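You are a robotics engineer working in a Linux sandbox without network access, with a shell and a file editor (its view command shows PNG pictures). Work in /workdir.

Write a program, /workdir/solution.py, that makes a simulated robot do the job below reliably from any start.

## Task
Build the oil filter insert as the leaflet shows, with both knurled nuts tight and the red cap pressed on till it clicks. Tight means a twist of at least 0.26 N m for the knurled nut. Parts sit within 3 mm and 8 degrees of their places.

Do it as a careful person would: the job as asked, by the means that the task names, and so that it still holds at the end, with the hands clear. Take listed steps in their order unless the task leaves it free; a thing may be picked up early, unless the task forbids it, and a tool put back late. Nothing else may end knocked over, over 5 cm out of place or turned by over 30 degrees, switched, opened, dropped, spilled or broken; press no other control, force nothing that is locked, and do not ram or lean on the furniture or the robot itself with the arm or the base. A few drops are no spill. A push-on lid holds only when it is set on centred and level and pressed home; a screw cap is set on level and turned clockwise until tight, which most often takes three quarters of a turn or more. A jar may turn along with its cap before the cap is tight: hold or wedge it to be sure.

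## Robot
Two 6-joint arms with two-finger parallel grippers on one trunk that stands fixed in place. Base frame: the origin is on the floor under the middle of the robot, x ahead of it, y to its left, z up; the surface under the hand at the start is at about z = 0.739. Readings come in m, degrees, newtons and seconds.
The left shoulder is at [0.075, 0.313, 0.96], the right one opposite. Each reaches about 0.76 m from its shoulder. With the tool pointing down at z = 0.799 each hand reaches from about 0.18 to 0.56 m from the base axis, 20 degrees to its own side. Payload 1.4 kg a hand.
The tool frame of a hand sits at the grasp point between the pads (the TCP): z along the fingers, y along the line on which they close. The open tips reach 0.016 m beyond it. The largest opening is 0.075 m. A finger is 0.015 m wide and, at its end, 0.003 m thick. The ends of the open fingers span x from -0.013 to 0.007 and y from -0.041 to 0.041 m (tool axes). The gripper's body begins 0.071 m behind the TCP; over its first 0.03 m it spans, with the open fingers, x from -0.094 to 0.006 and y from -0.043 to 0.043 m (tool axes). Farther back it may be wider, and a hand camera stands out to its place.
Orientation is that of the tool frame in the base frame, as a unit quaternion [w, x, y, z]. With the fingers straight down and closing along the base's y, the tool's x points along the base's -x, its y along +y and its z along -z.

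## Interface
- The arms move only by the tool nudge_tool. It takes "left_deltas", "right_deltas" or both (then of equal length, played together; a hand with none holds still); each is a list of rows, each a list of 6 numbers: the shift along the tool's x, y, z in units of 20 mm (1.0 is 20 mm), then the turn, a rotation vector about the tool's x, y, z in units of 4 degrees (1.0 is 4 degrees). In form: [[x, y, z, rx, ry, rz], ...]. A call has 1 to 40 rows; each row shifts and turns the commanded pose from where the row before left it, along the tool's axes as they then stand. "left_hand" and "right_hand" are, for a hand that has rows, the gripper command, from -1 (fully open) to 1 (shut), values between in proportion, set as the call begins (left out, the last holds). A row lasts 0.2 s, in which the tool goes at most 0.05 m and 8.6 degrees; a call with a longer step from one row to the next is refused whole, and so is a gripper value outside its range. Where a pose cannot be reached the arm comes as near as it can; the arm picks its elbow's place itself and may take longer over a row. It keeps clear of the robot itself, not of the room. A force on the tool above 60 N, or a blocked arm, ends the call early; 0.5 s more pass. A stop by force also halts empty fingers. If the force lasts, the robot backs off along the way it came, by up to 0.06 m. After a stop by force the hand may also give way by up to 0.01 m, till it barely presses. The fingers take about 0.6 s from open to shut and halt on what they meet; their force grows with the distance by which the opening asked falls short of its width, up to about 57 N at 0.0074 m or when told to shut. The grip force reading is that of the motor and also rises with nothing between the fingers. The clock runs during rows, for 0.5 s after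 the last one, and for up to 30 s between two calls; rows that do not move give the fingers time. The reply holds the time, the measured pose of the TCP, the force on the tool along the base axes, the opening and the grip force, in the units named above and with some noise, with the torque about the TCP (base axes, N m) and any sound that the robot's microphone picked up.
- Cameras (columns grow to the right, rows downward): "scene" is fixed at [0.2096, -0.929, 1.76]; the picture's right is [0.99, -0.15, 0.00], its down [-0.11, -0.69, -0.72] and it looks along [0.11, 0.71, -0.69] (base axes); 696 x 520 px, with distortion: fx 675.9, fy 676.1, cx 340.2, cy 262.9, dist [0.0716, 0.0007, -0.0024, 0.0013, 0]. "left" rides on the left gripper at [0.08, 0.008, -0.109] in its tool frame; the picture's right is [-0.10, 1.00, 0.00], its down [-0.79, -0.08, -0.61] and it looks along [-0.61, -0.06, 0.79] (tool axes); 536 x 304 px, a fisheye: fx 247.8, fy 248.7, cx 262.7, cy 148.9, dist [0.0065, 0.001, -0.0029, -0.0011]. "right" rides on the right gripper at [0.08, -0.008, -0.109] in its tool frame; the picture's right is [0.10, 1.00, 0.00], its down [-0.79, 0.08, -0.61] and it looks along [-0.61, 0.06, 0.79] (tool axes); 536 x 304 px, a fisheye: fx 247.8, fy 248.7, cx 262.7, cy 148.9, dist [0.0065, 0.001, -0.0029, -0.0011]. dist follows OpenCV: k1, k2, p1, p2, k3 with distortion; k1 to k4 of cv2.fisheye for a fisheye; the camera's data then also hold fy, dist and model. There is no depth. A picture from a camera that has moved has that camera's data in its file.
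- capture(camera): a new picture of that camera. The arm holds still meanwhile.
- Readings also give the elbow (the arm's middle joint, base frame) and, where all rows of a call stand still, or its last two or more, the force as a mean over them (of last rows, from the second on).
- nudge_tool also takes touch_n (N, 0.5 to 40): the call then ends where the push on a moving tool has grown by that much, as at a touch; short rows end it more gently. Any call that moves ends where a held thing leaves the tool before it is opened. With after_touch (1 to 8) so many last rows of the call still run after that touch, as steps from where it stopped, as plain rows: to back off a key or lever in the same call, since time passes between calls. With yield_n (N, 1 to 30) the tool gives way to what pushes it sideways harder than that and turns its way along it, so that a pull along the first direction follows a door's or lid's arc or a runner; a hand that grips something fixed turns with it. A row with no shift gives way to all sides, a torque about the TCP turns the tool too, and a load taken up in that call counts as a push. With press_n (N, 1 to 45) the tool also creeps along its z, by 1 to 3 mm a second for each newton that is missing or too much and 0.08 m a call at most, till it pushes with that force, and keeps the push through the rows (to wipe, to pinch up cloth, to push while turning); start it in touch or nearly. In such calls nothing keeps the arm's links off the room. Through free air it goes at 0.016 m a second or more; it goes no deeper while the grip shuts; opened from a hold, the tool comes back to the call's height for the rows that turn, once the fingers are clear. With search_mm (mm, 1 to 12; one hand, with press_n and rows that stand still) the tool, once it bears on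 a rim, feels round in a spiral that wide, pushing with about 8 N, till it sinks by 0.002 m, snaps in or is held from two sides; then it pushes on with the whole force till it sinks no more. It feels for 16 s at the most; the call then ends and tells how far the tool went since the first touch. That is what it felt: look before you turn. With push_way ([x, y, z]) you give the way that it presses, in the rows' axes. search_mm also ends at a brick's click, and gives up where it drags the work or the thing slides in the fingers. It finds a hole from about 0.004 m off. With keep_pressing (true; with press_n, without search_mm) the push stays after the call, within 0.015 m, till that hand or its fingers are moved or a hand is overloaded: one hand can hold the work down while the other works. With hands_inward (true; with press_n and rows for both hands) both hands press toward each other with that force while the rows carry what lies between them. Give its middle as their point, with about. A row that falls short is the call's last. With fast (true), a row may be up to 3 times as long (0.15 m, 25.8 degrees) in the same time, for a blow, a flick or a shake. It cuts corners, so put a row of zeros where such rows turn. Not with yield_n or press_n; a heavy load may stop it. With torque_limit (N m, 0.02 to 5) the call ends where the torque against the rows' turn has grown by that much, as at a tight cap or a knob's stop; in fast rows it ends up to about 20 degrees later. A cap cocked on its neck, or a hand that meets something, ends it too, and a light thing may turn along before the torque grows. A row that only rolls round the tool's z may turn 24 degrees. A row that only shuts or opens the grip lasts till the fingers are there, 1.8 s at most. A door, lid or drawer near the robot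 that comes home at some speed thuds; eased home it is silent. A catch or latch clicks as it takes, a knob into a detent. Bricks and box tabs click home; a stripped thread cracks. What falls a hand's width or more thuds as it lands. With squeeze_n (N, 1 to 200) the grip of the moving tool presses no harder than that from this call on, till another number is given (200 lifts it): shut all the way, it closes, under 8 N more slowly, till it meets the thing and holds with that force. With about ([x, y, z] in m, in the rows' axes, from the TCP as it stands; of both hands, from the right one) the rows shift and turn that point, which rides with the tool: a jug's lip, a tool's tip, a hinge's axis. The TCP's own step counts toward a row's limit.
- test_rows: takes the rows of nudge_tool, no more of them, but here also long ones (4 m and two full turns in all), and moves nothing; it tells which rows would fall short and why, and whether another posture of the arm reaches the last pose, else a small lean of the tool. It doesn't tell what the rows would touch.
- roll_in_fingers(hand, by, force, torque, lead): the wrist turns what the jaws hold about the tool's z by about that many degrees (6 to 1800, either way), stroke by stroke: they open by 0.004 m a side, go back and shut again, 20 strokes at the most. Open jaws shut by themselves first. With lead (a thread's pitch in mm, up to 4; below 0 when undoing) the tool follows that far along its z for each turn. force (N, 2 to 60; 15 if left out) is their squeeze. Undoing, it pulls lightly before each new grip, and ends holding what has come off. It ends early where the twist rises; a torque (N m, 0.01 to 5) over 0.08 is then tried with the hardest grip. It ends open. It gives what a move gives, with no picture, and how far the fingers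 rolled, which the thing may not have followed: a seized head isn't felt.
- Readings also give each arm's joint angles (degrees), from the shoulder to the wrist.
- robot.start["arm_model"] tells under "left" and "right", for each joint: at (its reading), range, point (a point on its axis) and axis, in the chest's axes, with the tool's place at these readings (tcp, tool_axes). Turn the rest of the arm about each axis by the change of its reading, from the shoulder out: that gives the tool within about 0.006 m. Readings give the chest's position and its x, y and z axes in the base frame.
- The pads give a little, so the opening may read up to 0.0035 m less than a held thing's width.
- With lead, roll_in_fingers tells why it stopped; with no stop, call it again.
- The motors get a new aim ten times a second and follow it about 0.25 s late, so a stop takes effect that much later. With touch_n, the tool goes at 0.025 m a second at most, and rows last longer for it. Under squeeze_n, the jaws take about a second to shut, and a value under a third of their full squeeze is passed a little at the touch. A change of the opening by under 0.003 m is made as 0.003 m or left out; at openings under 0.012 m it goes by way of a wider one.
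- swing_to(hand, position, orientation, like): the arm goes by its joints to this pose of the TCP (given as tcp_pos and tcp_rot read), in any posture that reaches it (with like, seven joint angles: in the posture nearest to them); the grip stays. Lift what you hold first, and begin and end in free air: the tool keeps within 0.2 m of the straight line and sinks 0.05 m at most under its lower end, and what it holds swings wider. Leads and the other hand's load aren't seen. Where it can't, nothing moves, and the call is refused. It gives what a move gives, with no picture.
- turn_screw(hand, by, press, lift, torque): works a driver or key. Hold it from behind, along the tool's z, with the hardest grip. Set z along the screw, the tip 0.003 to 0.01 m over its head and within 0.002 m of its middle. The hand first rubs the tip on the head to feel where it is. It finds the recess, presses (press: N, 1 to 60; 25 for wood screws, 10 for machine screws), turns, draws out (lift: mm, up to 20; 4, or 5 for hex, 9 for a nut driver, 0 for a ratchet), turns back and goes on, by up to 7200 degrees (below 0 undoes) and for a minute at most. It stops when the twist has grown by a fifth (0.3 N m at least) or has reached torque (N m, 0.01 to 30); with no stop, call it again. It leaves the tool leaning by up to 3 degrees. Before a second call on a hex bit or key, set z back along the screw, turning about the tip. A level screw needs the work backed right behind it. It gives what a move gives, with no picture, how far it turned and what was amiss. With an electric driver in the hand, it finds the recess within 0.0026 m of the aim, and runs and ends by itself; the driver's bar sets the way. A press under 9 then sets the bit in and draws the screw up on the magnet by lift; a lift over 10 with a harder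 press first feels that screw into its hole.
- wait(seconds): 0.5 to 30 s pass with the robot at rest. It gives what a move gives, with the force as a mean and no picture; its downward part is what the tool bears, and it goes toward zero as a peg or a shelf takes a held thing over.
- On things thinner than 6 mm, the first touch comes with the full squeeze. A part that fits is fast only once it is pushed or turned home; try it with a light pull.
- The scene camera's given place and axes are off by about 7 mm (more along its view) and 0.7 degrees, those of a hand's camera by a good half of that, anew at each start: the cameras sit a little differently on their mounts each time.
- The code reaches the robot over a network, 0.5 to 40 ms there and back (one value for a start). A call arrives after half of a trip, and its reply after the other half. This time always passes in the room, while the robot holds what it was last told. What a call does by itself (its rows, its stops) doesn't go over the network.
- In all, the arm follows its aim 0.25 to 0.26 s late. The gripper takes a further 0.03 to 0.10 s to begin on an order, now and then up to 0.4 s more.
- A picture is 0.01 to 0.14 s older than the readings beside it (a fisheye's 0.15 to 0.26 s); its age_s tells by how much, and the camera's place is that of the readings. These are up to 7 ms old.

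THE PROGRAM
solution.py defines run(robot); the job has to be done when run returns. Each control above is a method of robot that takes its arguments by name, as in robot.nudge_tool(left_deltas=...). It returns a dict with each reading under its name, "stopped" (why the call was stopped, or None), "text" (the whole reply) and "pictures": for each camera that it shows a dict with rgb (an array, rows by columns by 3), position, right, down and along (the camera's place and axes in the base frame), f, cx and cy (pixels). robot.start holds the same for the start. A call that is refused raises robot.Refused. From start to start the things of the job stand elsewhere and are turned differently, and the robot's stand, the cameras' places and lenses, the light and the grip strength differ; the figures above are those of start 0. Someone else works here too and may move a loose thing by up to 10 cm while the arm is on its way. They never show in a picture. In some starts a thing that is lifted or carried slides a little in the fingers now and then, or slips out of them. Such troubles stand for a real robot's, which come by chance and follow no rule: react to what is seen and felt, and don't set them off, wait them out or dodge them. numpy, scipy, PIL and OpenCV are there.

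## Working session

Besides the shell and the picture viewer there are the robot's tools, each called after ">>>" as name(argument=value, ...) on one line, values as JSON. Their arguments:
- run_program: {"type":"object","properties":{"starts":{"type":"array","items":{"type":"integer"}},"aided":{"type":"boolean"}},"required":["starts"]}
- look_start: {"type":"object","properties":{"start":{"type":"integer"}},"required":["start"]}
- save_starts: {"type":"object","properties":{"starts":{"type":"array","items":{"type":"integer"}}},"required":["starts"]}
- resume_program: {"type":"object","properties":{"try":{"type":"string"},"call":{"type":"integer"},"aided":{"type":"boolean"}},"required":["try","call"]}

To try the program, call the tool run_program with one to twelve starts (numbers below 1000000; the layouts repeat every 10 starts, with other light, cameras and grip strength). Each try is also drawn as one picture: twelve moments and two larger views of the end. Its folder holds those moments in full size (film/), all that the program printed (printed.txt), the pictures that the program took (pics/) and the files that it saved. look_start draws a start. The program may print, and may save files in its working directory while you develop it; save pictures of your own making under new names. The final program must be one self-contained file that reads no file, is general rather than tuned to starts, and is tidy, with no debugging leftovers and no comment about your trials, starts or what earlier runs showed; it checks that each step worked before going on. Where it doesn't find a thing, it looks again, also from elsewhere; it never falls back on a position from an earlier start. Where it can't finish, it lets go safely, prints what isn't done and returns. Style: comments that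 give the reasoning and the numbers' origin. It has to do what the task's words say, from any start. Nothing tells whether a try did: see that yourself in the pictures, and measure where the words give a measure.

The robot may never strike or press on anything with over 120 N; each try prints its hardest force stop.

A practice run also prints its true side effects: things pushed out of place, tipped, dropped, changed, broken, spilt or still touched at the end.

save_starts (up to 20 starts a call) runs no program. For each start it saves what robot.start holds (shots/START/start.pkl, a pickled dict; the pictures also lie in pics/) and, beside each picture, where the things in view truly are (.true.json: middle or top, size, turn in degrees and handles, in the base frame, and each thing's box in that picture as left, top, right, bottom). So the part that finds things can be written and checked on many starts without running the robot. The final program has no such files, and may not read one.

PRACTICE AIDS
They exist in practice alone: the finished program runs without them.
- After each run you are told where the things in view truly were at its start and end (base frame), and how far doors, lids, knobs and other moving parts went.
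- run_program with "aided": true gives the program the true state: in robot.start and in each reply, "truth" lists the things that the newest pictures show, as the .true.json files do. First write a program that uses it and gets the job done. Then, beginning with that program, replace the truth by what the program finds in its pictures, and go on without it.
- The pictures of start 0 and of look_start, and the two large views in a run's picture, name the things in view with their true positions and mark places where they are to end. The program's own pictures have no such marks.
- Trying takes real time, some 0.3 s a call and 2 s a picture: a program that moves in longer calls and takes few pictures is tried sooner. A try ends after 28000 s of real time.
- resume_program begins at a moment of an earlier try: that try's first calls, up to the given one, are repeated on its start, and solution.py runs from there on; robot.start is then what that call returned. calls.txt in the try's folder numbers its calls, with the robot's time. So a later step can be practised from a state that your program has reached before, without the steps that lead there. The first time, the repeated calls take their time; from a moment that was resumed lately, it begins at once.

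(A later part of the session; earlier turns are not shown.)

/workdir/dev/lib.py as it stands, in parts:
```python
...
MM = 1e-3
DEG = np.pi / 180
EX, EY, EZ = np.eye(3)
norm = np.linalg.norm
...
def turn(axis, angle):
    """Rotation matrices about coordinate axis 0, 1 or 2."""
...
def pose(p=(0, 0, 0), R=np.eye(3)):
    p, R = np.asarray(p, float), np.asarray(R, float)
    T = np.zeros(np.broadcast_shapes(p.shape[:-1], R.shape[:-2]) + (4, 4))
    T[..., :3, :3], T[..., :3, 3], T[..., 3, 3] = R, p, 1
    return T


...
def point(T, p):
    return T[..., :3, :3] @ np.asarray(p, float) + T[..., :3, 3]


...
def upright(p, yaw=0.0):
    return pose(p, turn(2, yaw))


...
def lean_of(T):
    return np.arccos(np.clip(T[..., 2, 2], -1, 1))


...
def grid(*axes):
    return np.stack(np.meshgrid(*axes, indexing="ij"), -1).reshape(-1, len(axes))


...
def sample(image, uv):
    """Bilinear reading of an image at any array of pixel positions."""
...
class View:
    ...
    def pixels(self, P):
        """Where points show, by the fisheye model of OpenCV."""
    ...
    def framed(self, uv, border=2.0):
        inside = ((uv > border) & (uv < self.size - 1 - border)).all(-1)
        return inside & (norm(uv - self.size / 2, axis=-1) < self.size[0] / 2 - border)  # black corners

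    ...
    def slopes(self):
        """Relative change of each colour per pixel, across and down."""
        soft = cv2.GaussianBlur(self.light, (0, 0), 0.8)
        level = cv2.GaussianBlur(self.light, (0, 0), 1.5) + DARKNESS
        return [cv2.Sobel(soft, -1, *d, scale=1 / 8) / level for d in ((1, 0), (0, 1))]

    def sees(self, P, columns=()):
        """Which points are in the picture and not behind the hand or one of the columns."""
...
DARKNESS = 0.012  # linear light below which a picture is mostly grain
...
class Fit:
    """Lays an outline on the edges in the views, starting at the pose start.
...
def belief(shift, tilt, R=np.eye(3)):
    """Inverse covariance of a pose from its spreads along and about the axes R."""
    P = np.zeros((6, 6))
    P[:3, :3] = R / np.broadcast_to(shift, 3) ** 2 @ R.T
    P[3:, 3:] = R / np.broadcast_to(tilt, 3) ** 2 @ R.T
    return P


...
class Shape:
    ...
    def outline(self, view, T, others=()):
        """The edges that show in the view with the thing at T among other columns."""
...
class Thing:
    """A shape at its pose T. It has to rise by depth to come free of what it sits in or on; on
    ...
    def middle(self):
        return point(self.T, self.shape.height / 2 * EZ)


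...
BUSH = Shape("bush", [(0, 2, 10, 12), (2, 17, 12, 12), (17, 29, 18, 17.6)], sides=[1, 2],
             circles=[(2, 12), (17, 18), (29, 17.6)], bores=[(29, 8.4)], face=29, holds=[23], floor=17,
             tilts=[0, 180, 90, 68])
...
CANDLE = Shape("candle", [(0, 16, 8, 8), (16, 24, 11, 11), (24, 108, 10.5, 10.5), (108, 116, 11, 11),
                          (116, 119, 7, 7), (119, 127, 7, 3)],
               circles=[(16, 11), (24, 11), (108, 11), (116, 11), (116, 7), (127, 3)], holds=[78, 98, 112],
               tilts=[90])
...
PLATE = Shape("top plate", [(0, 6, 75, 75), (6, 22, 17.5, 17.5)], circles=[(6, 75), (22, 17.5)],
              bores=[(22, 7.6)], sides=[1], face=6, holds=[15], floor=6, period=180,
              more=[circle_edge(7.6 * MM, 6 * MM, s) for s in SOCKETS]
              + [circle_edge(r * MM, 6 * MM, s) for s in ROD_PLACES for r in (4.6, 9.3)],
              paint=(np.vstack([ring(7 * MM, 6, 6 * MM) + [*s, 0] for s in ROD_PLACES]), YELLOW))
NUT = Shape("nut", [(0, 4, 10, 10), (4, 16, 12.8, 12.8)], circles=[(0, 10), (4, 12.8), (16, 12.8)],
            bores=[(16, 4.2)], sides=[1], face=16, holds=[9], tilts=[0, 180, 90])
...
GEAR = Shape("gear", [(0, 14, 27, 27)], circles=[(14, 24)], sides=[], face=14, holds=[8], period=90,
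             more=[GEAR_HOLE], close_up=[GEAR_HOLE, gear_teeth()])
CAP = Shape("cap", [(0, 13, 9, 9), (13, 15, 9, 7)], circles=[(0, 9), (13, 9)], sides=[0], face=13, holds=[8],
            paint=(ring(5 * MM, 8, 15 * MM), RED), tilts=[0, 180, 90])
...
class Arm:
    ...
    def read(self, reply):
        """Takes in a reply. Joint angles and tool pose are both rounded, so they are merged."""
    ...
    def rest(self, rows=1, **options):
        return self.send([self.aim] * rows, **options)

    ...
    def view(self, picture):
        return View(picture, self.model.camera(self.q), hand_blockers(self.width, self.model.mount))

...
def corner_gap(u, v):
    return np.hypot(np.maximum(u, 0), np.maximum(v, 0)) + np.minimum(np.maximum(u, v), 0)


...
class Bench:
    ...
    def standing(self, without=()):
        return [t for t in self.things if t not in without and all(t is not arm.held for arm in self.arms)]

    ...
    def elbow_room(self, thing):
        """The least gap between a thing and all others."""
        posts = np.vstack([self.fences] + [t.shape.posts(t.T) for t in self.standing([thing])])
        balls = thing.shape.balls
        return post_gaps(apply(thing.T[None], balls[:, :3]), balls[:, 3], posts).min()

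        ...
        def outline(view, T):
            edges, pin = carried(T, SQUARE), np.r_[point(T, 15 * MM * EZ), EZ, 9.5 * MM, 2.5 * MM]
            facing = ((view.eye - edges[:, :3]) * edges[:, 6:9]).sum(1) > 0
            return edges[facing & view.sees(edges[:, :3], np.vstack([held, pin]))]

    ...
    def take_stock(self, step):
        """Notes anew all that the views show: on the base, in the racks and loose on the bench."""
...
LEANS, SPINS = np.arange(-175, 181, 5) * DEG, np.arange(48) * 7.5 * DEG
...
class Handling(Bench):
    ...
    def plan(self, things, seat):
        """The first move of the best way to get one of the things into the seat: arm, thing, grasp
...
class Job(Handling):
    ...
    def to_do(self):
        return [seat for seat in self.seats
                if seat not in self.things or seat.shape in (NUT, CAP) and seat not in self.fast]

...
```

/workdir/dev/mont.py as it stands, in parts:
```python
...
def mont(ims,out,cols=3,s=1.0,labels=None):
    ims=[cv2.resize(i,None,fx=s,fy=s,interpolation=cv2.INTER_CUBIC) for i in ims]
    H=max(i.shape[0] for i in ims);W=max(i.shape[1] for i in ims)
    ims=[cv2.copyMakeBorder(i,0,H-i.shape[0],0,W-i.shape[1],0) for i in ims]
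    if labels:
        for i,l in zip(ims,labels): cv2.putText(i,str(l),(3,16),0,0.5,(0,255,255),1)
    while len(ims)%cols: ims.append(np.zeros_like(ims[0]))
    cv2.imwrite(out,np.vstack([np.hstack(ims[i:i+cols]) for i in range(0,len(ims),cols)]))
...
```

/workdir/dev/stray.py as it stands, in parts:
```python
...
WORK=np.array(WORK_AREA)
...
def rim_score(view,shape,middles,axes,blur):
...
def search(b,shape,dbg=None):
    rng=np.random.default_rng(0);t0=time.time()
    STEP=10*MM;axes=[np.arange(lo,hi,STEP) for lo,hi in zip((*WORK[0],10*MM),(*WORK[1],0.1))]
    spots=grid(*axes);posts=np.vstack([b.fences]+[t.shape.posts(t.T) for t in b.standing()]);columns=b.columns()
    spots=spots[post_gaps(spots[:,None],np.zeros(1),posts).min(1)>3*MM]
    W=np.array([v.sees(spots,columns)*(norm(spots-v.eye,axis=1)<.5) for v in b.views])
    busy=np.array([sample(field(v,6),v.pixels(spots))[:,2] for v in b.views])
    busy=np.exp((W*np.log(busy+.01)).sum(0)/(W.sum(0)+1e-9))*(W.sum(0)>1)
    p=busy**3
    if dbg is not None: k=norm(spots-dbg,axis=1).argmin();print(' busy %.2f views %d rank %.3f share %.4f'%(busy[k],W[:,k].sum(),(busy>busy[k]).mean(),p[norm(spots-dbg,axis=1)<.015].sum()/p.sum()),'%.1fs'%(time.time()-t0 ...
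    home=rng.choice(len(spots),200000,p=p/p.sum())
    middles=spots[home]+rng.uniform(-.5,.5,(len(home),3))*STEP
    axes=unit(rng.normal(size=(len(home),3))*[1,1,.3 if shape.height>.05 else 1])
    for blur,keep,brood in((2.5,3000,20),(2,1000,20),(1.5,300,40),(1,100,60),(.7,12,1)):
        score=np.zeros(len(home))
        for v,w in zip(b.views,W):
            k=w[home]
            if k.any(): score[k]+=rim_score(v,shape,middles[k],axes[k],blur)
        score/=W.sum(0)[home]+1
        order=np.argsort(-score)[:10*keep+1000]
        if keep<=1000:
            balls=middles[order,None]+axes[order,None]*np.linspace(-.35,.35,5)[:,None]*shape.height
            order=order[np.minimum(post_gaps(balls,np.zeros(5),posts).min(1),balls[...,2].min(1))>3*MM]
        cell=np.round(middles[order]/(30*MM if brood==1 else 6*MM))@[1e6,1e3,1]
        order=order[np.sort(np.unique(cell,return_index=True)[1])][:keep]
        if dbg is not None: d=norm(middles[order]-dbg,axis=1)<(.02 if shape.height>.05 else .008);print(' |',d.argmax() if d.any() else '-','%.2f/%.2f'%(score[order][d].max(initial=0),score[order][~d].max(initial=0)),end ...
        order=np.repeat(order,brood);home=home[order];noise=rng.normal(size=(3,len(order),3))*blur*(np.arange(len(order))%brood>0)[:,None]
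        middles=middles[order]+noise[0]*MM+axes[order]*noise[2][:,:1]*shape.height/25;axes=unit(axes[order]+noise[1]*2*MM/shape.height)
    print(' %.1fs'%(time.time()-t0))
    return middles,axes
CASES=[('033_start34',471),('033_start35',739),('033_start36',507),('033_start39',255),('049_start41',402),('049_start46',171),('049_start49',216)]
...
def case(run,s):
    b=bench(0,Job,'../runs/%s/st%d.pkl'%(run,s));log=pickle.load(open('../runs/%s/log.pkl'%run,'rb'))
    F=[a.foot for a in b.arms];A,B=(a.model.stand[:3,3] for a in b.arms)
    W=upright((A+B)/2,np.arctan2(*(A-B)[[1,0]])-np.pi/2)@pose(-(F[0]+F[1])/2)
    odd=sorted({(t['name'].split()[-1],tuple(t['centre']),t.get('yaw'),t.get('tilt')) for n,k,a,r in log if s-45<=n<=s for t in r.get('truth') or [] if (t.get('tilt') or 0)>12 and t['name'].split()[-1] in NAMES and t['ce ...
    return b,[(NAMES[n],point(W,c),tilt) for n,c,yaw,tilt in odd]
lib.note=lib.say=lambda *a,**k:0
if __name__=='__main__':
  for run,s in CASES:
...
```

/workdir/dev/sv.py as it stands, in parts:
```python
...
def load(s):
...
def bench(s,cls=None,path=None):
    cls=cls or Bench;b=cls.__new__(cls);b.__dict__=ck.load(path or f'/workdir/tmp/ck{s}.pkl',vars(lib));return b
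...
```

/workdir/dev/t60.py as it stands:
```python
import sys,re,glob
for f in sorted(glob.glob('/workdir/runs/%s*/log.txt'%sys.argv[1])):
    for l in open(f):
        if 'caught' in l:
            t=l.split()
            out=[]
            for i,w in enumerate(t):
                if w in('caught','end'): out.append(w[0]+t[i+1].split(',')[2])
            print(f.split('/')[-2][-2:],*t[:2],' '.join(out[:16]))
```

```bash
cd /workdir/dev; cat > stray2.py <<'E'
from stray import *
import stray,functools
P=dict(tau=.1,ch=2.,)
@functools.lru_cache(40)
def base_field(view):
    gx,gy=view.slopes();g=gx+1j*gy;g=g+P['ch']*(g-g.mean(2,keepdims=True));e=(g**2).mean(2);e=e/(abs(e)+P['tau']**2)
    e*=view.framed(np.dstack(np.meshgrid(*map(np.arange,view.size))))
    return np.float16(np.dstack([e.real,e.imag,abs(e)]))
def field(view,blur):
    e=cv2.GaussianBlur(np.float32(base_field(view)),(0,0),blur);e[[0,-1]]=e[:,[0,-1]]=0;return e
stray.field=field
def relief(posts,xy,r):
    out=np.zeros(len(xy))
    for px,py,yaw,l,w,rad,top in posts:
        u,v=(abs((xy-[px,py])@turn(2,yaw)[:2,:2])-[l,w]).T
        d=np.maximum(corner_gap(u,v)-rad,0)
        out=np.maximum(out,np.where(d<r,top+np.sqrt(abs(r*r-d*d))-r,0))
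    return out
def search(b,shape,dbg=None):
    rng=np.random.default_rng(0);t0=time.time()
    posts=np.vstack([b.fences]+[t.shape.posts(t.T) for t in b.standing()]);columns=b.columns()
    ax=[np.arange(lo,hi,2*MM) for lo,hi in WORK.T];R=np.float32(relief(posts,grid(*ax),min(shape.radius,12*MM)-3*MM).reshape(*map(len,ax)).T)
    ground=lambda xy:sample(R,(xy-WORK[0])/(2*MM))
    spots=grid(*[np.arange(lo,hi,10*MM) for lo,hi in WORK.T]);spots=np.c_[spots,ground(spots)+12*MM];spots=spots[spots[:,2]<.06]
    W=np.array([v.sees(spots,columns)*(norm(spots-v.eye,axis=1)<.5) for v in b.views])
    busy=np.array([sample(field(v,6),v.pixels(spots))[:,2] for v in b.views])
    busy=np.exp((W*np.log(busy+.01)).sum(0)/(W.sum(0)+1e-9))*(W.sum(0)>1)
    p=busy**2
    if dbg is not None: k=norm(spots-dbg,axis=1).argmin();print(' busy %.2f views %d rank %.3f share %.4f'%(busy[k],W[:,k].sum(),(busy>busy[k]).mean(),p[norm(spots-dbg,axis=1)<.015].sum()/p.sum()),end='')
    home=rng.choice(len(spots),100000,p=p/p.sum())
    xy=spots[home,:2]+rng.uniform(-5,5,(len(home),2))*MM;yaw=rng.uniform(0,2*np.pi,len(home));rest=rng.integers(len(shape.rests),size=len(home))
    rests=np.array(shape.rests);tilts=lean_of(rests);mid=point(rests,shape.height/2*EZ)[:,2]
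    t=np.linspace(.04,.44,6)*shape.height
    for blur,keep,brood in((2.5,1000,20),(1.5,300,40),(.8,100,60),(.5,12,1)):
        way=np.c_[np.cos(yaw),np.sin(yaw)]
        fore,aft=ground(xy[:,None]+way[:,None]*t[:,None])[:,:,None],ground(xy[:,None]-way[:,None]*t[:,None])[:,None]
        slope=(fore-aft)/np.float32(t[:,None]+t);level=(aft+slope*np.float32(t)).reshape(len(xy),-1)
        slope=slope.reshape(len(xy),-1)[np.arange(len(xy)),level.argmax(1)]
        tilt=tilts[rest]-np.arctan(slope);middles=np.c_[xy,level.max(1)+mid[rest]];axes=np.c_[way*np.sin(tilt)[:,None],np.cos(tilt)]
        score=np.zeros(len(home));ok=(abs(slope)<.8)&(middles[:,2]<.07)
        for v,w in zip(b.views,W):
            k=w[home]&ok
            if k.any(): score[k]+=rim_score(v,shape,middles[k],axes[k],blur)
        score/=W.sum(0)[home]+1
        order=np.argsort(-score)
        cell=np.round(middles[order]/(15*MM if brood==1 else 4*MM))@[1e6,1e3,1]+rest[order]/4
        order=order[np.sort(np.unique(cell,return_index=True)[1])][:keep]
        if dbg is not None: d=norm(middles[order]-dbg,axis=1);near=d<(.02 if shape.height>.05 else .008);print(' |',near.argmax() if near.any() else '-','%.2f/%.2f'%(score[order][near].max(initial=0),score[order][d>.05].max(initial=0)),end='')
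        if brood==1: break
        order=np.repeat(order,brood);home,rest=home[order],rest[order];noise=rng.normal(size=(len(order),4))*blur*(np.arange(len(order))%brood>0)[:,None]
        xy=xy[order]+noise[:,:2]*MM+way[order]*noise[:,2:3]*shape.height/25;yaw=yaw[order]+noise[:,3]*2*MM/shape.height
    print(' %.1fs'%(time.time()-t0))
    return pose(middles[order]-axes[order]*shape.height/2,turn(2,yaw[order])@turn(1,tilt[order]))
def verify(b,shape,poses,c):
    columns=b.columns();res=[]
    for T in poses:
        m=point(T,shape.height/2*EZ);near=[v for v in b.views if norm(v.eye-m)<.5 and v.sees(m[None],columns)[0]]
        fit=Fit(near,lambda v,T:shape.outline(v,T,columns),T,belief(3*MM,[3*DEG,3*DEG,1e-4],T[:3,:3]),windows=(4,3,2,1.5))
        res.append((fit.support,norm(point(fit.T,shape.height/2*EZ)-c)*1e3,lean_of(fit.T)/DEG,np.arctan2(fit.T[1,2],fit.T[0,2])/DEG))
    print('     ',*['%.2f@%.0f/%.0f/%.0f'%r for r in sorted(res)[::-1][:8]])
if __name__=='__main__':
  import sys
  if len(sys.argv)>1: P.update(eval(sys.argv[1]))
  for run,s in CASES:
    b,odd=case(run,s);b.take_stock(b.to_do()[0].shape)
    for shape,c,tilt in odd:
        if shape is PLATE: continue
        print(run[-2:],shape.name,tilt,end='');verify(b,shape,search(b,shape,c),c)
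E
python3 stray2.py
```

```text
34 shaft 92 busy 0.73 views 2 rank 0.002 share 0.0067 | 15 0.27/0.30 | 2 0.34/0.34 | 6 0.38/0.43 | 6 0.41/0.44 1.3s
      0.56@4/91/-163 0.45@112/86/111 0.42@110/90/109 0.42@792/94/180 0.41@34/90/17 0.41@34/90/17 0.39@799/94/176 0.37@124/92/108
35 bush 68 busy 0.79 views 10 rank 0.002 share 0.0092 | 15 0.24/0.20 | 31 0.32/0.28 | 60 0.34/0.34 | - 0.00/0.38 1.2s
      0.63@13/70/47 0.63@276/156/-57 0.60@276/154/-62 0.56@274/146/-31 0.49@270/163/-42 0.43@19/162/-30 0.43@14/156/148 0.42@14/79/172
35 candle 90 busy 0.73 views 10 rank 0.008 share 0.0072 | 13 0.30/0.33 | 51 0.32/0.37 | - 0.00/0.41 | - 0.00/0.43 1.1s
      0.68@174/90/-63 0.44@183/91/115 0.42@82/90/69 0.42@92/92/70 0.42@93/92/70 0.42@158/87/117 0.41@181/86/117 0.41@71/91/-113
35 candle 90 busy 0.63 views 8 rank 0.029 share 0.0061 | 63 0.27/0.33 | 10 0.35/0.37 | 0 0.41/0.40 | 0 0.43/0.42 1.0s
      0.68@16/90/-63 0.44@25/91/115 0.42@243/90/69 0.42@253/92/70 0.42@254/92/70 0.42@11/87/117 0.41@22/86/117 0.41@230/91/-113
35 shaft 92 busy 0.72 views 6 rank 0.009 share 0.0028 | 0 0.34/0.31 | 0 0.41/0.34 | 0 0.46/0.38 | 0 0.48/0.40 1.0s
      0.53@18/94/-109 0.50@14/93/-113 0.49@19/95/-109 0.48@18/93/-112 0.47@12/92/-113 0.41@231/92/-63 0.41@80/98/-88 0.41@13/97/-108
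36 bush 68 busy 0.68 views 8 rank 0.003 share 0.0066 | 4 0.28/0.29 | 9 0.32/0.33 | 0 0.43/0.35 | 0 0.48/0.36 1.2s
      0.68@6/68/-158 0.67@6/68/-158 0.45@7/172/-151 0.43@10/4/-108 0.43@10/3/166 0.41@9/4/-25 0.41@6/91/102 0.38@6/92/-45
39 bush 68 busy 0.82 views 14 rank 0.000 share 0.0092 | 0 0.29/0.26 | 0 0.44/0.31 | 0 0.57/0.36 | 0 0.64/0.38 1.2s
      0.75@5/69/-24 0.74@4/68/-24 0.50@2/69/-40 0.47@523/15/48 0.44@523/106/71 0.44@6/171/-139 0.43@5/166/178 0.42@4/9/15
39 shaft 92 busy 0.66 views 6 rank 0.015 share 0.0076 | 16 0.22/0.28 | 58 0.26/0.33 | 94 0.30/0.36 | - 0.00/0.38 1.0s
      0.58@286/96/81 0.53@305/93/85 0.52@292/94/83 0.48@273/97/79 0.47@504/93/92 0.45@330/90/88 0.45@330/90/88 0.42@277/93/-91
41 candle 90 busy 0.77 views 9 rank 0.001 share 0.0087 | 0 0.36/0.32 | 1 0.44/0.37 | 1 0.52/0.41 | 1 0.53/0.43 1.4s
      0.57@8/92/0 0.53@305/91/-92 0.52@307/91/-92 0.52@206/90/90 0.52@10/93/1 0.49@325/93/-91 0.48@15/86/-179 0.46@198/90/91
46 bush 90 busy 0.79 views 6 rank 0.000 share 0.0069 | 12 0.24/0.29 | 0 0.43/0.33 | 0 0.57/0.36 | 0 0.62/0.37 1.2s
      0.69@6/90/-142 0.66@6/89/-142 0.45@5/78/43 0.44@5/88/41 0.44@5/88/42 0.44@5/88/41 0.42@475/72/158 0.41@14/84/95
49 bush 25 busy 0.74 views 13 rank 0.001 share 0.0067 | - 0.00/0.22 | - 0.00/0.28 | - 0.00/0.33 | - 0.00/0.39 1.2s
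      0.57@12/175/17 0.56@12/177/111 0.55@13/167/-20 0.53@226/171/-88 0.50@8/66/-152 0.50@8/67/-152 0.49@8/67/-153 0.43@9/63/157
```

```bash
cd /workdir/dev; cat > t72.py <<'E'
from stray import *
ims=[]
for run,s in [CASES[i] for i in(0,1,3,4,5)]:
    b,odd=case(run,s)
    for shape,c,tilt in odd:
        if shape is PLATE: continue
        col=b.columns()
        vs=sorted([v for v in b.views if v.sees(c[None],col)[0]],key=lambda v:norm(v.eye-c)+norm(v.pixels(c)-v.middle)/1000)[:2]
        for v in vs[:1+(shape is not BUSH)]:
            u=v.pixels(c);A=np.array([[1.3,0,95-1.3*u[0]],[0,1.3,95-1.3*u[1]]],float)
            ims.append(cv2.warpAffine(((v.picture['rgb'][...,::-1]/255.)**.8*255).astype(np.uint8),A,(190,190),flags=cv2.INTER_CUBIC))
            L=np.log(cv2.GaussianBlur(v.light,(0,0),.7)+DARKNESS);w=L[...,0]-L[...,2]
            ims.append(cv2.warpAffine(cv2.applyColorMap(np.clip((w+.5)*85,0,255).astype(np.uint8),cv2.COLORMAP_JET),A,(190,190)))
mont(ims[:32],'../tmp/m.png',8)
E
python3 t72.py
```

```text
(no output)
```

View /workdir/tmp/m.png

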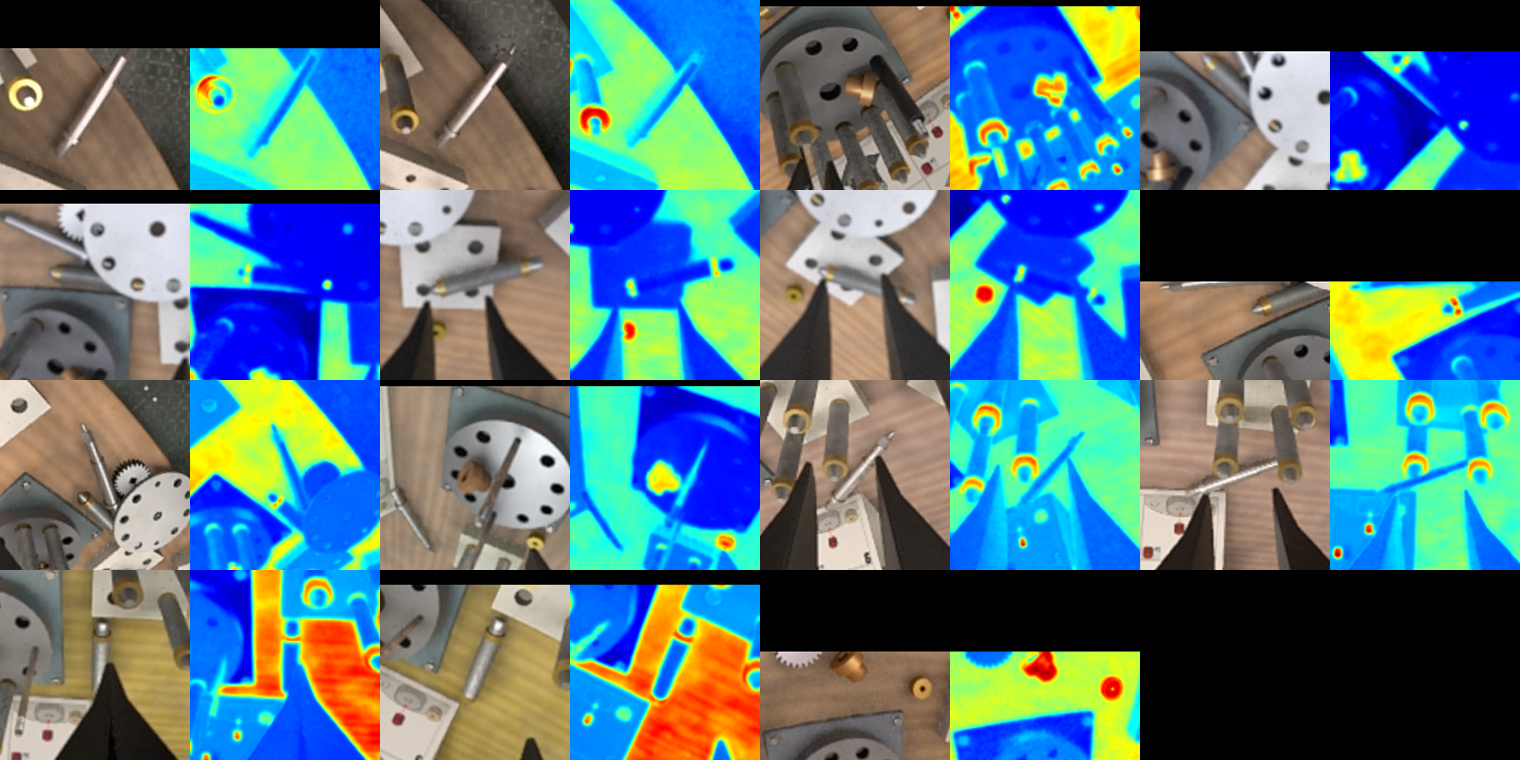

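```bash
cd /workdir/dev; python3 - <<'E'
s=open('stray2.py').read()
i=s.index('@functools');j=s.index('def relief')
s=s[:i]+'''WARM={BUSH:[0,1,2],CANDLE:[1,3],NUT:[0,1],CAP:[0,1]}
def rim_points(shape):
    rows=[]
    for k,(lo,hi,r0,r1) in enumerate(shape.sections):
        n=int((hi-lo)/(min(18*MM,shape.height/3))+.75);w=1 if k in WARM.get(shape,()) else -1
        rows+=[(lo+t*(hi-lo),r0+t*(r1-r0),a,1,w) for t in (np.arange(n)+.5)/n for a in(0,np.pi)]
    for z,r,sign in((0,shape.sections[0,2],-1),(shape.height,shape.sections[-1,3],1)):
        rows+=[(z,r,sign*a,1,w) for a in np.linspace(0,np.pi,3+2*min(int(r/(6*MM)),2))[1:-1]]
        if shape.height>.05: rows+=[(z+sign*d*MM,9*MM,a,-P['neg'],w) for a in(0,np.pi) for d in(12,25)]
    return np.array(rows).T
@functools.lru_cache(40)
def base_field(view):
    gx,gy=view.slopes();g=gx+1j*gy;e=(g**2).mean(2);e=e/(abs(e)+P['tau']**2);w=g[...,2]-g[...,0];w=w/np.hypot(abs(w),P['wt'])
    return np.float16(np.dstack([e.real,e.imag,w.real,w.imag]))*view.framed(np.dstack(np.meshgrid(*map(np.arange,view.size))))[...,None]
def field(view,blur):
    e=np.float32(base_field(view))
    if blur>5: e=np.dstack([norm(e,axis=2)]*3)
    e=cv2.GaussianBlur(e,(0,0),blur);e[[0,-1]]=e[:,[0,-1]]=0;return e
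def rim_score(view,shape,middles,axes,blur):
    z,r,a,weight,warm=np.float32(rim_points(shape))
    ends=np.complex64(view.pixels(middles[:,None]+axes[:,None]*[[-.5],[.5]]*shape.height)@[1,1j])
    along=ends[:,1:]-ends[:,:1];way=along/(abs(along)+1e-9)
    far=np.float32(norm(middles-view.eye,axis=1,keepdims=True))
    round_=np.float32(abs(((middles-view.eye)*axes).sum(1,keepdims=True)))/far+1e-3
    uv=ends[:,:1]+along*(z/np.float32(shape.height))+way*np.float32(view.focus[0])/far*r*(1j*np.cos(a)+round_*np.sin(a))
    normal=np.conj(way*(1j*round_*np.cos(a)+np.sin(a)));normal/=abs(normal)+1e-12
    e=sample(field(view,blur),np.stack([uv.real,uv.imag],-1)).view(np.complex64)
    return ((e[...,0]*normal+P['ww']*warm*e[...,1])*normal).real@weight/len(z)
'''+s[j:]
s=s.replace("P=dict(tau=.1,ch=2.,)","P=dict(tau=.1,wt=.12,ww=1.,neg=.5)")
s=s.replace("if dbg is not None: k=norm","if 0: k=norm").replace("sorted(res)[::-1][:8]","res[:6]")
open('stray2.py','w').write(s)
E
python3 stray2.py
```

```text
34 shaft 92 | 0 0.29/0.28 | 1 0.36/0.36 | 2 0.40/0.41 | 2 0.43/0.44 1.6s
      0.34@124/90/109 0.34@124/90/109 0.56@4/91/-163 0.44@372/96/88 0.30@33/98/-163 0.55@4/91/-163
35 bush 68 | 10 0.55/0.40 | 30 0.67/0.51 | 39 0.77/0.00 | 7 0.63/0.00 1.4s
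      0.34@13/93/31 0.63@13/70/47 0.42@14/78/173 0.64@13/71/47 0.41@13/158/151 0.25@13/7/-88
35 candle 90 | 35 0.24/0.29 | 28 0.31/0.38 | 24 0.35/0.44 | - 0.00/0.48 1.3s
      0.67@174/91/-63 0.68@174/90/-63 0.42@328/98/-121 0.35@49/87/92 0.35@62/86/92 0.42@92/91/70
35 candle 90 | 5 0.28/0.29 | 0 0.38/0.34 | 0 0.44/0.37 | 0 0.48/0.39 1.4s
      0.67@16/91/-63 0.68@16/90/-63 0.42@176/98/-121 0.35@210/87/92 0.35@223/86/92 0.42@252/91/70
35 shaft 92 | 0 0.37/0.32 | 0 0.43/0.39 | 0 0.48/0.47 | 0 0.53/0.51 1.4s
      0.54@19/94/-109 0.51@19/94/-109 0.46@525/98/-84 0.50@19/95/-109 0.49@19/96/-109 0.41@526/91/-88
36 bush 68 | 3 0.48/0.36 | 0 0.62/0.44 | 0 0.80/0.51 | 0 0.89/0.00 1.3s
      0.67@6/68/-158 0.68@6/68/-158 0.43@9/103/-146 0.42@9/104/-147 0.43@10/4/-120 0.39@11/88/80
39 bush 68 | 0 0.60/0.39 | 0 0.81/0.53 | 0 0.99/0.61 | 0 1.06/0.72 1.4s
      0.74@4/68/-24 0.74@4/69/-24 0.43@4/10/14 0.41@527/74/-105 0.44@7/82/-152 0.43@4/78/108
39 shaft 92 | 10 0.21/0.27 | 53 0.26/0.33 | 63 0.31/0.41 | - 0.00/0.41 1.3s
      0.42@274/94/-91 0.36@280/86/-94 0.43@290/96/89 0.38@241/94/118 0.39@292/95/90 0.46@268/95/89
41 candle 90 | 0 0.36/0.31 | 0 0.48/0.38 | 0 0.55/0.44 | 0 0.59/0.46 1.6s
      0.53@7/94/2 0.52@8/93/2 0.50@15/85/-179 0.43@35/89/4 0.49@608/97/-89 0.49@610/96/-90
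46 bush 90 | 23 0.41/0.45 | 0 0.75/0.51 | 0 0.99/0.61 | 0 1.08/0.64 1.3s
      0.69@6/90/-142 0.67@6/89/-142 0.38@17/92/84 0.44@5/88/41 0.45@5/88/41 0.39@16/86/93
49 bush 25 | - 0.00/0.41 | - 0.00/0.51 | - 0.00/0.59 | - 0.00/0.64 1.4s
      0.49@9/65/-141 0.48@9/65/-139 0.40@10/85/129 0.46@13/89/-105 0.48@9/65/-137 0.49@8/65/-143
```

```bash
cd /workdir/dev; python3 - <<'E'
s=open('stray2.py').read()
s=s.replace('''    for z,r,sign in((0,shape.sections[0,2],-1),(shape.height,shape.sections[-1,3],1)):
        rows+=[(z,r,sign*a,1,w) for a in np.linspace(0,np.pi,3+2*min(int(r/(6*MM)),2))[1:-1]]
        if shape.height>.05: rows+=[(z+sign*d*MM,9*MM,a,-P['neg'],w) for a in(0,np.pi) for d in(12,25)]
''','''    for a in np.linspace(0,np.pi,3 if shape.height>.05 else 5)[1:-1]:
        rows+=[(0,shape.sections[0,2],a-np.pi,1,w),(shape.height,shape.sections[-1,3],a,1,w)]
''')
s=s.replace('''    ends=np.complex64(view.pixels(middles[:,None]+axes[:,None]*[[-.5],[.5]]*shape.height)@[1,1j])
    along=ends[:,1:]-ends[:,:1];''','''    ends=np.complex64(view.pixels(middles[:,None]+axes[:,None]*[[-.5],[0],[.5]]*shape.height)@[1,1j]);t=z/np.float32(shape.height)
    along=ends[:,2:]-ends[:,:1];''').replace("uv=ends[:,:1]+along*(z/np.float32(shape.height))+","uv=ends@np.array([(1-t)*(1-2*t),4*t*(1-t),t*(2*t-1)])+")
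s=s.replace(".real@weight/len(z)",".real")
s=s.replace('''        for v,w in zip(b.views,W):
            k=w[home]&ok
            if k.any(): score[k]+=rim_score(v,shape,middles[k],axes[k],blur)
        score/=W.sum(0)[home]+1
''','''        at=tree.query((middles[:,None]+axes[:,None]*(rim_points(shape)[0][:,None]-shape.height/2))[...,:2])[1] if 0 else idx(middles[:,None]+axes[:,None]*(rim_points(shape)[0][:,None]-shape.height/2))
        total=np.zeros(at.shape,np.float32)
        for v,w in zip(b.views,W):
            w=w[at];k=w.any(1)&ok
            if k.any(): total[k]+=w[k]*rim_score(v,shape,middles[k],axes[k],blur)
        total/=W.sum(0)[at]+1
        score=np.minimum(total[:,::2],total[:,1::2]).mean(1)
''')
s=s.replace("spots=spots[spots[:,2]<.06]","dims=[len(np.arange(lo,hi,10*MM)) for lo,hi in WORK.T];idx=lambda P:np.ravel_multi_index(np.moveaxis(np.round((P[...,:2]-WORK[0])/(10*MM)).astype(int),-1,0),dims,'clip')").replace("*(W.sum(0)>1)","*(W.sum(0)>1)*(spots[:,2]<.06)")
open('stray2.py','w').write(s)
E
python3 stray2.py
```

```text
34 shaft 92 | 0 0.36/0.21 | 0 0.44/0.28 | 0 0.51/0.33 | 0 0.55/0.37 2.1s
      0.55@4/92/-163 0.46@13/93/-164 0.34@34/97/-169 0.34@40/97/-170 0.36@14/94/-164 0.41@339/97/89
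35 bush 68 | 9 0.49/0.36 | 32 0.50/0.44 | 62 0.52/0.53 | - 0.00/0.56 1.6s
      0.63@13/70/47 0.34@12/95/32 0.63@13/71/47 0.41@14/79/172 0.41@13/157/152 0.44@19/165/-57
35 candle 90 | 52 0.22/0.37 | 35 0.31/0.51 | 31 0.37/0.60 | 7 0.40/0.63 1.6s
      0.67@174/91/-63 0.67@174/91/-63 0.42@84/85/64 0.44@65/90/-112 0.43@88/89/-113 0.45@90/89/-112
35 candle 90 | 0 0.37/0.35 | 0 0.51/0.40 | 0 0.60/0.44 | 0 0.63/0.46 1.6s
      0.67@16/91/-63 0.67@16/91/-63 0.42@245/85/64 0.44@224/90/-112 0.43@249/89/-113 0.45@251/89/-112
35 shaft 92 | 0 0.43/0.32 | 0 0.51/0.39 | 0 0.57/0.46 | 0 0.62/0.49 1.7s
      0.48@10/92/-114 0.47@9/91/-112 0.44@14/94/69 0.48@28/88/-112 0.48@13/93/-113 0.43@29/90/68
36 bush 68 | 4 0.37/0.30 | 0 0.55/0.37 | 0 0.71/0.42 | 0 0.77/0.00 1.5s
      0.67@6/68/-158 0.67@6/68/-158 0.44@9/102/-145 0.43@9/104/-146 0.44@11/4/-139 0.37@7/91/-52
39 bush 68 | 0 0.52/0.32 | 0 0.75/0.41 | 0 0.89/0.58 | 0 0.96/0.59 1.9s
      0.74@4/68/-24 0.75@4/69/-24 0.42@3/10/4 0.50@531/87/56 0.47@533/87/60 0.39@528/3/-126
39 shaft 92 | 0 0.35/0.27 | 2 0.42/0.36 | 1 0.49/0.41 | 1 0.51/0.42 2.2s
      0.48@24/102/114 0.51@11/94/-56 0.51@33/101/111 0.55@24/116/-34 0.54@27/97/-54 0.42@42/115/-35
41 candle 90 | 0 0.53/0.28 | 0 0.70/0.34 | 0 0.78/0.38 | 0 0.80/0.39 2.6s
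      0.59@8/93/1 0.54@7/94/2 0.45@15/93/179 0.41@28/88/2 0.38@25/78/-176 0.40@40/95/-177
46 bush 90 | 1 0.38/0.33 | 0 0.78/0.42 | 0 0.99/0.47 | 0 1.08/0.49 1.9s
      0.69@6/90/-142 0.65@6/88/-143 0.42@8/64/-31 0.42@11/84/-21 0.44@5/88/42 0.44@5/88/41
49 bush 25 | - 0.00/0.40 | - 0.00/0.48 | - 0.00/0.54 | - 0.00/0.56 2.0s
      0.39@10/84/123 0.47@12/89/-99 0.49@9/64/-129 0.48@9/65/-132 0.40@9/63/149 0.49@9/64/-135
```

```bash
cd /workdir/dev
cat > t73.py <<'E'
from stray import *
import glob,sys,collections
rng=np.random.default_rng(int(sys.argv[1]));stat=collections.defaultdict(list)
for s in (40,42,43,44,45,47,48):
    fs=sorted(glob.glob('../runs/049_start%d/ck*.pkl'%s),key=lambda f:int(f.split('ck')[-1][:-4]))
    for f in rng.choice(fs,int(sys.argv[2]),False):
        b=bench(0,Job,f);seat=b.to_do()[0];shape=seat.shape
        if seat in b.things or shape in(PLATE,GEAR): continue
        th=[t for t in b.things if t.shape is shape and t not in b.seats][0];b.things.remove(th)
        rests=[r for r in shape.rests if r[2,2]<.9]
        while 1:
            t=Thing(shape,upright(th.place*[1,1,0]*.85+[*rng.normal(0,.06,2),0],rng.uniform(-np.pi,np.pi))@rests[rng.integers(len(rests))])
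            if b.elbow_room(t)>0 and t.middle[0]>-.22: break
        room=b.elbow_room(t);b.things.append(t);t0=time.time();chain_=[];d='%s x%.0f y%.0f tilt%.0f dir%.0f room%.0f'%(shape.name,*t.middle[:2]*1e3,lean_of(t.T)/DEG,np.arctan2(t.T[1,2],t.T[0,2])/DEG,room*1e3)
        try:
            for _ in range(5):
                arm,thing,index,place=b.plan([t],seat);chain_.append('%s%.0f'%(arm.name[0],LEANS[index[1]]/DEG))
                if place is seat: break
                b.things.remove(t);t=place;b.things.append(t)
        except Trouble as e: chain_.append('FAIL')
        print(s,d,*chain_,'%.0fs'%(time.time()-t0),flush=True)
E
(timeout 500 python3 t73.py 0 3 > ../tmp/o0.txt 2>&1 &) ; timeout 500 python3 t73.py 1 3 > ../tmp/o1.txt 2>&1; sleep 5; cat ../tmp/o0.txt ../tmp/o1.txt | sort -k2,2 -k5,5
```

```text
42 bush x-124 y422 tilt180 dir159 room40 l145 l55 3s
40 candle x-12 y-143 tilt90 dir-39 room1 r85 r60 7s
40 candle x-152 y-257 tilt90 dir-79 room8 r60 1s
40 candle x1 y-181 tilt90 dir-104 room8 r90 r60 6s
42 candle x-129 y-156 tilt90 dir-105 room10 r65 0s
42 candle x45 y-224 tilt90 dir-72 room15 FAIL 4s
43 candle x-143 y75 tilt90 dir109 room6 l60 0s
43 candle x160 y-241 tilt90 dir-76 room5 FAIL 5s
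43 candle x80 y-117 tilt90 dir164 room3 FAIL 5s
44 candle x-121 y120 tilt90 dir4 room4 l65 0s
44 candle x-123 y-190 tilt90 dir-49 room11 r65 0s
44 candle x1 y137 tilt90 dir4 room34 l90 l60 4s
45 candle x2 y119 tilt90 dir-163 room5 FAIL 3s
47 candle x-125 y-163 tilt90 dir-36 room4 r85 l60 4s
47 candle x94 y-277 tilt90 dir69 room32 r-110 l65 3s
48 candle x-21 y122 tilt90 dir-179 room11 l-60 0s
48 candle x29 y150 tilt90 dir-131 room9 l-60 0s
48 candle x6 y245 tilt90 dir95 room14 l-60 0s
42 cap x12 y130 tilt180 dir81 room31 FAIL 2s
43 cap x4 y376 tilt180 dir38 room40 FAIL 2s
42 nut x-39 y-107 tilt90 dir-28 room6 FAIL 2s
44 nut x-149 y32 tilt90 dir-168 room4 FAIL 2s
47 shaft x-15 y248 tilt92 dir-84 room22 l60 0s
40 tube x-30 y319 tilt90 dir16 room16 l70 r60 6s
43 tube x6 y366 tilt90 dir14 room6 l85 r65 5s
44 tube x-10 y133 tilt90 dir-170 room28 r-60 0s
```

```bash
cd /workdir/dev; cat > t74.py <<'E'
import pickle,sys,re,numpy as np
for s in sys.argv[2:]:
    d='../runs/%s_start%s/'%(sys.argv[1],s);log={n:(k,a,r) for n,k,a,r in pickle.load(open(d+'log.pkl','rb'))}
    for l in open(d+'log.txt'):
        t=l.split()
        if len(t)>2 and t[1]=='stroke': h=t[2];print(s,*t[1:6])
        if t and t[0]=='turns':
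            n=int(t[2]);m=len(l.split('TROUBLE')[0].split())-3
            def yaw(r):
                c=[(np.linalg.norm(np.subtract(x['centre'],r[h+'_tcp_pos'])),x['yaw']) for x in r['truth'] if 'knurled' in x['name']]
                return '%.0f'%min(c)[1] if c and min(c)[0]<.06 else '?'
            R=[log[k][2] for k in range(n-1,n+m+1)]
            print('  ',t[1],'F%.0f'%R[1][h+'_finger_force'],'w %.1f %.1f %.1f'%tuple(R[i][h+'_width']*1e3 for i in(0,1,-1)),'T',*['%.0f'%(100*r[h+'_ft_torque'][2]) for r in R],'yaw',yaw(R[0]),yaw(R[1]),yaw(R[-1]))
E
python3 t74.py 049 40 42 43 44 45 47 48
```

```text
40 stroke left 10 36 -96
   5.98 F57 w 24.8 24.8 24.2 T 0 0 17 20 20 15 15 17 26 29 yaw 73 29 27
   6.01 F57 w 24.4 24.4 24.4 T -4 -18 19 29 37 44 48 yaw 27 25 22
40 stroke right 30 96 -36
   6.07 F57 w 24.6 24.2 24.4 T -1 0 22 23 31 35 36 42 46 48 yaw ? ? ?
42 stroke left 40 45 -82
   3.95 F60 w 24.8 24.8 24.8 T -5 1 0 8 8 9 yaw ? ? ?
   4.68 F60 w 24.8 24.8 24.8 T -2 4 5 3 11 12 yaw ? ? ?
   5.94 F60 w 24.5 24.5 24.5 T -2 5 26 20 27 32 36 44 47 yaw ? ? ?
42 stroke right 60 90 -30
   3.11 F60 w 24.8 24.5 24.5 T -4 -9 15 12 12 13 yaw 42 1 -6
   3.20 F60 w 24.8 24.8 24.8 T -2 -9 17 15 16 16 16 18 30 32 yaw -4 -35 -49
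   5.95 F60 w 24.5 24.5 24.5 T -1 -6 23 17 22 23 33 44 51 yaw 79 44 32
43 stroke left 0 47 -85
   5.98 F57 w 25.0 25.0 25.0 T -1 0 16 26 33 37 41 48 yaw ? ? ?
43 stroke left 10 32 -100
   5.97 F57 w 24.6 24.6 24.6 T -6 -5 28 33 40 43 45 54 yaw -34 -76 -84
44 stroke left 15 40 -92
   5.89 F54 w 25.2 25.2 25.2 T -1 -1 4 4 1 1 yaw -176 179 172
   5.98 F54 w 24.4 24.4 24.4 T 0 0 25 29 35 42 47 yaw 172 139 132
44 stroke right 10 100 -32
   5.98 F54 w 24.8 24.8 24.8 T 0 -3 23 31 33 42 43 54 yaw ? ? ?
45 stroke left 45 38 -82
   5.94 F55 w 24.4 24.4 24.8 T 4 -1 19 25 24 27 30 35 30 29 yaw -158 95 88
   5.97 F55 w 24.8 24.8 24.8 T 8 1 26 23 26 27 19 14 12 11 yaw 87 87 87
   6.00 F55 w 24.8 24.8 24.8 T 8 -2 20 20 21 21 18 15 13 7 yaw 87 87 87
   6.03 F55 w 24.8 24.8 24.8 T 6 1 31 22 27 26 17 27 24 2 yaw 87 87 87
   6.05 F55 w 24.8 24.8 24.8 T 10 1 31 26 28 21 18 8 10 12 yaw 87 87 86
   6.08 F55 w 24.8 24.8 24.8 T 1 7 24 30 20 14 16 15 9 10 yaw 86 86 86
   6.11 F55 w 24.8 24.8 24.8 T 16 0 25 20 23 26 18 19 11 13 yaw 86 86 86
   6.14 F55 w 24.8 24.8 24.8 T 14 5 23 27 31 28 22 16 22 9 yaw 86 86 86
45 stroke left 45 38 -82
   0.07 F55 w 24.8 24.4 24.8 T 9 -13 26 30 43 40 38 37 32 28 yaw 86 86 85
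   0.09 F55 w 24.4 24.4 24.8 T 15 9 31 33 29 27 25 27 22 20 yaw 85 85 85
   0.12 F55 w 24.8 24.8 24.8 T -2 13 33 15 23 31 27 17 13 13 yaw 85 85 84
   0.15 F55 w 24.4 24.4 24.8 T 10 1 34 31 28 29 25 20 16 11 yaw 84 84 84
   0.18 F55 w 24.8 24.8 24.8 T 13 16 27 33 30 26 29 33 31 26 yaw 84 84 83
   0.21 F55 w 24.4 24.4 24.8 T 7 5 33 37 36 28 31 23 18 22 yaw 83 83 83
   0.23 F55 w 24.4 24.4 24.8 T 16 1 33 32 28 24 29 24 23 18 yaw 83 83 82
   0.26 F55 w 24.4 24.4 24.8 T -1 5 24 35 40 34 33 25 23 18 yaw 82 82 82
45 stroke right 45 97 -30
   5.99 F54 w 24.4 24.4 24.4 T 8 -4 15 14 22 25 33 29 27 yaw ? ? ?
47 stroke left 10 44 -88
   5.96 F60 w 24.4 24.4 24.4 T -3 -1 15 28 25 40 42 46 48 yaw ? ? ?
47 stroke left 45 30 -97
   5.98 F59 w 24.1 24.1 24.1 T 7 -2 14 24 21 29 32 37 27 31 yaw -128 116 102
   6.01 F59 w 24.8 24.8 24.4 T 11 -2 29 29 20 35 49 39 44 45 yaw 102 102 98
48 stroke left 25 38 -90
   5.98 F60 w 24.6 24.6 24.6 T -4 -2 15 20 25 31 34 37 45 40 yaw -150 95 83
   6.01 F60 w 24.3 24.3 24.3 T -2 -3 30 43 53 yaw 83 83 81
48 stroke right 25 96 -36
   5.98 F60 w 24.3 24.3 24.3 T 0 -4 18 22 36 40 42 46 53 yaw ? ? ?
```

```bash
cd /workdir; for s in 40 42 43 44 47 48; do grep " cap [lr] " runs/049_start$s/log.txt | sed 's/seen.*end/../' | cut -c1-230; done; for s in 40 42 43 44 47 48; do grep " gear [lr] " runs/049_start$s/log.txt | sed 's/seen.* square/../' | cut -c1-200; done; cd dev; python3 t60.py 049 | cut -c1-200 | tail -12
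```

```text
776 cap l 25/8  .. 0.3,-0.5,1.2 askew 0.08 22 -0.1,0.3,-1.4 snap 36 -0.2,0.5,-1.4 snap 48 0.1,0.8,-1.6 snap seen -0.1,0.6,0.0 89
810 cap l 35/8  .. 1.4,-1.2,0.4 askew 0.34 22 0.5,-0.1,-1.9 snap 36 0.5,-0.4,-1.8 snap 48 0.6,-0.2,-1.7 snap seen -1.0,-0.4,-0.0 91
769 cap l 15/8  .. 1.3,-0.2,-0.2 askew 0.19 22 1.1,0.9,-1.6 snap 36 0.4,-0.1,-1.3 snap 48 0.8,0.3,-1.2 snap seen 1.0,1.0,-0.3 89
767 cap l 25/8  .. -0.0,-0.5,0.4 askew 0.23 22 -1.9,1.2,-4.2 snap TROUBLE 792 the left arm was stopped in row 11 (left hand): the force on the tool passed its limit at 114 N (the readings are from after the stop); the commanded po
774 cap l 25/8  .. -0.1,-0.3,0.1 askew 0.41 22 -0.5,0.6,-0.6  36 -0.9,-0.1,-0.7  48 -1.0,-0.5,-1.7 snap seen -1.4,0.3,-0.1 83
789 cap l 30/8  .. 0.2,-0.7,0.2 askew 0.35 22 -0.8,-0.7,-2.0 snap 36 -0.4,-0.1,-2.1 snap 48 -0.8,-0.6,-1.8 snap seen -0.6,0.0,-0.2 88
743 gear l 25/8  .. -0.1,-0.2,0.2 1 66 hover 0.8,0.4,13.5 end 0.6,-0.9,-0.5 askew 0.13 seen -0.4,-0.8,-0.4 86
782 gear l 35/8  .. 0.1,-0.2,0.6 1 65 hover -0.7,0.5,13.2 end 1.6,-0.3,-0.1 askew 0.10 seen 0.8,-0.6,-0.2 87
729 gear l 15/8  .. 0.1,0.2,-0.2 2 67 hover -0.5,-0.6,13.6 end 0.6,-0.4,0.0 askew 0.18 seen 0.1,-0.1,-0.4 88
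736 gear l 25/8  .. -0.3,0.4,0.6 1 68 hover 0.4,-0.4,19.3 end 1.3,-0.8,0.0 askew 0.43 seen -0.4,-1.3,-0.5 88
739 gear l 35/8  .. -0.1,-0.1,-0.0 0 72 hover -0.1,0.3,14.7 end 0.6,-0.3,-0.1 askew 0.34 seen 0.1,0.4,-0.4 85
762 gear r 30/8  .. -0.6,-0.6,0.5 1 63 hover 0.7,0.5,17.6 end 1.4,1.5,-0.1 askew 0.23 seen -0.5,0.4,-0.6 92
40 633 nut c5.9 e2.1
41 452 candl c15.7 e15.4 e0.2
41 544 candl c15.9 e15.0 e0.7
43 191 candl c16.2 e0.4
44 218 candl c16.2 e0.7
45 489 top c32.0 e1.9
48 644 nut c7.7 e6.2 e1.3
```

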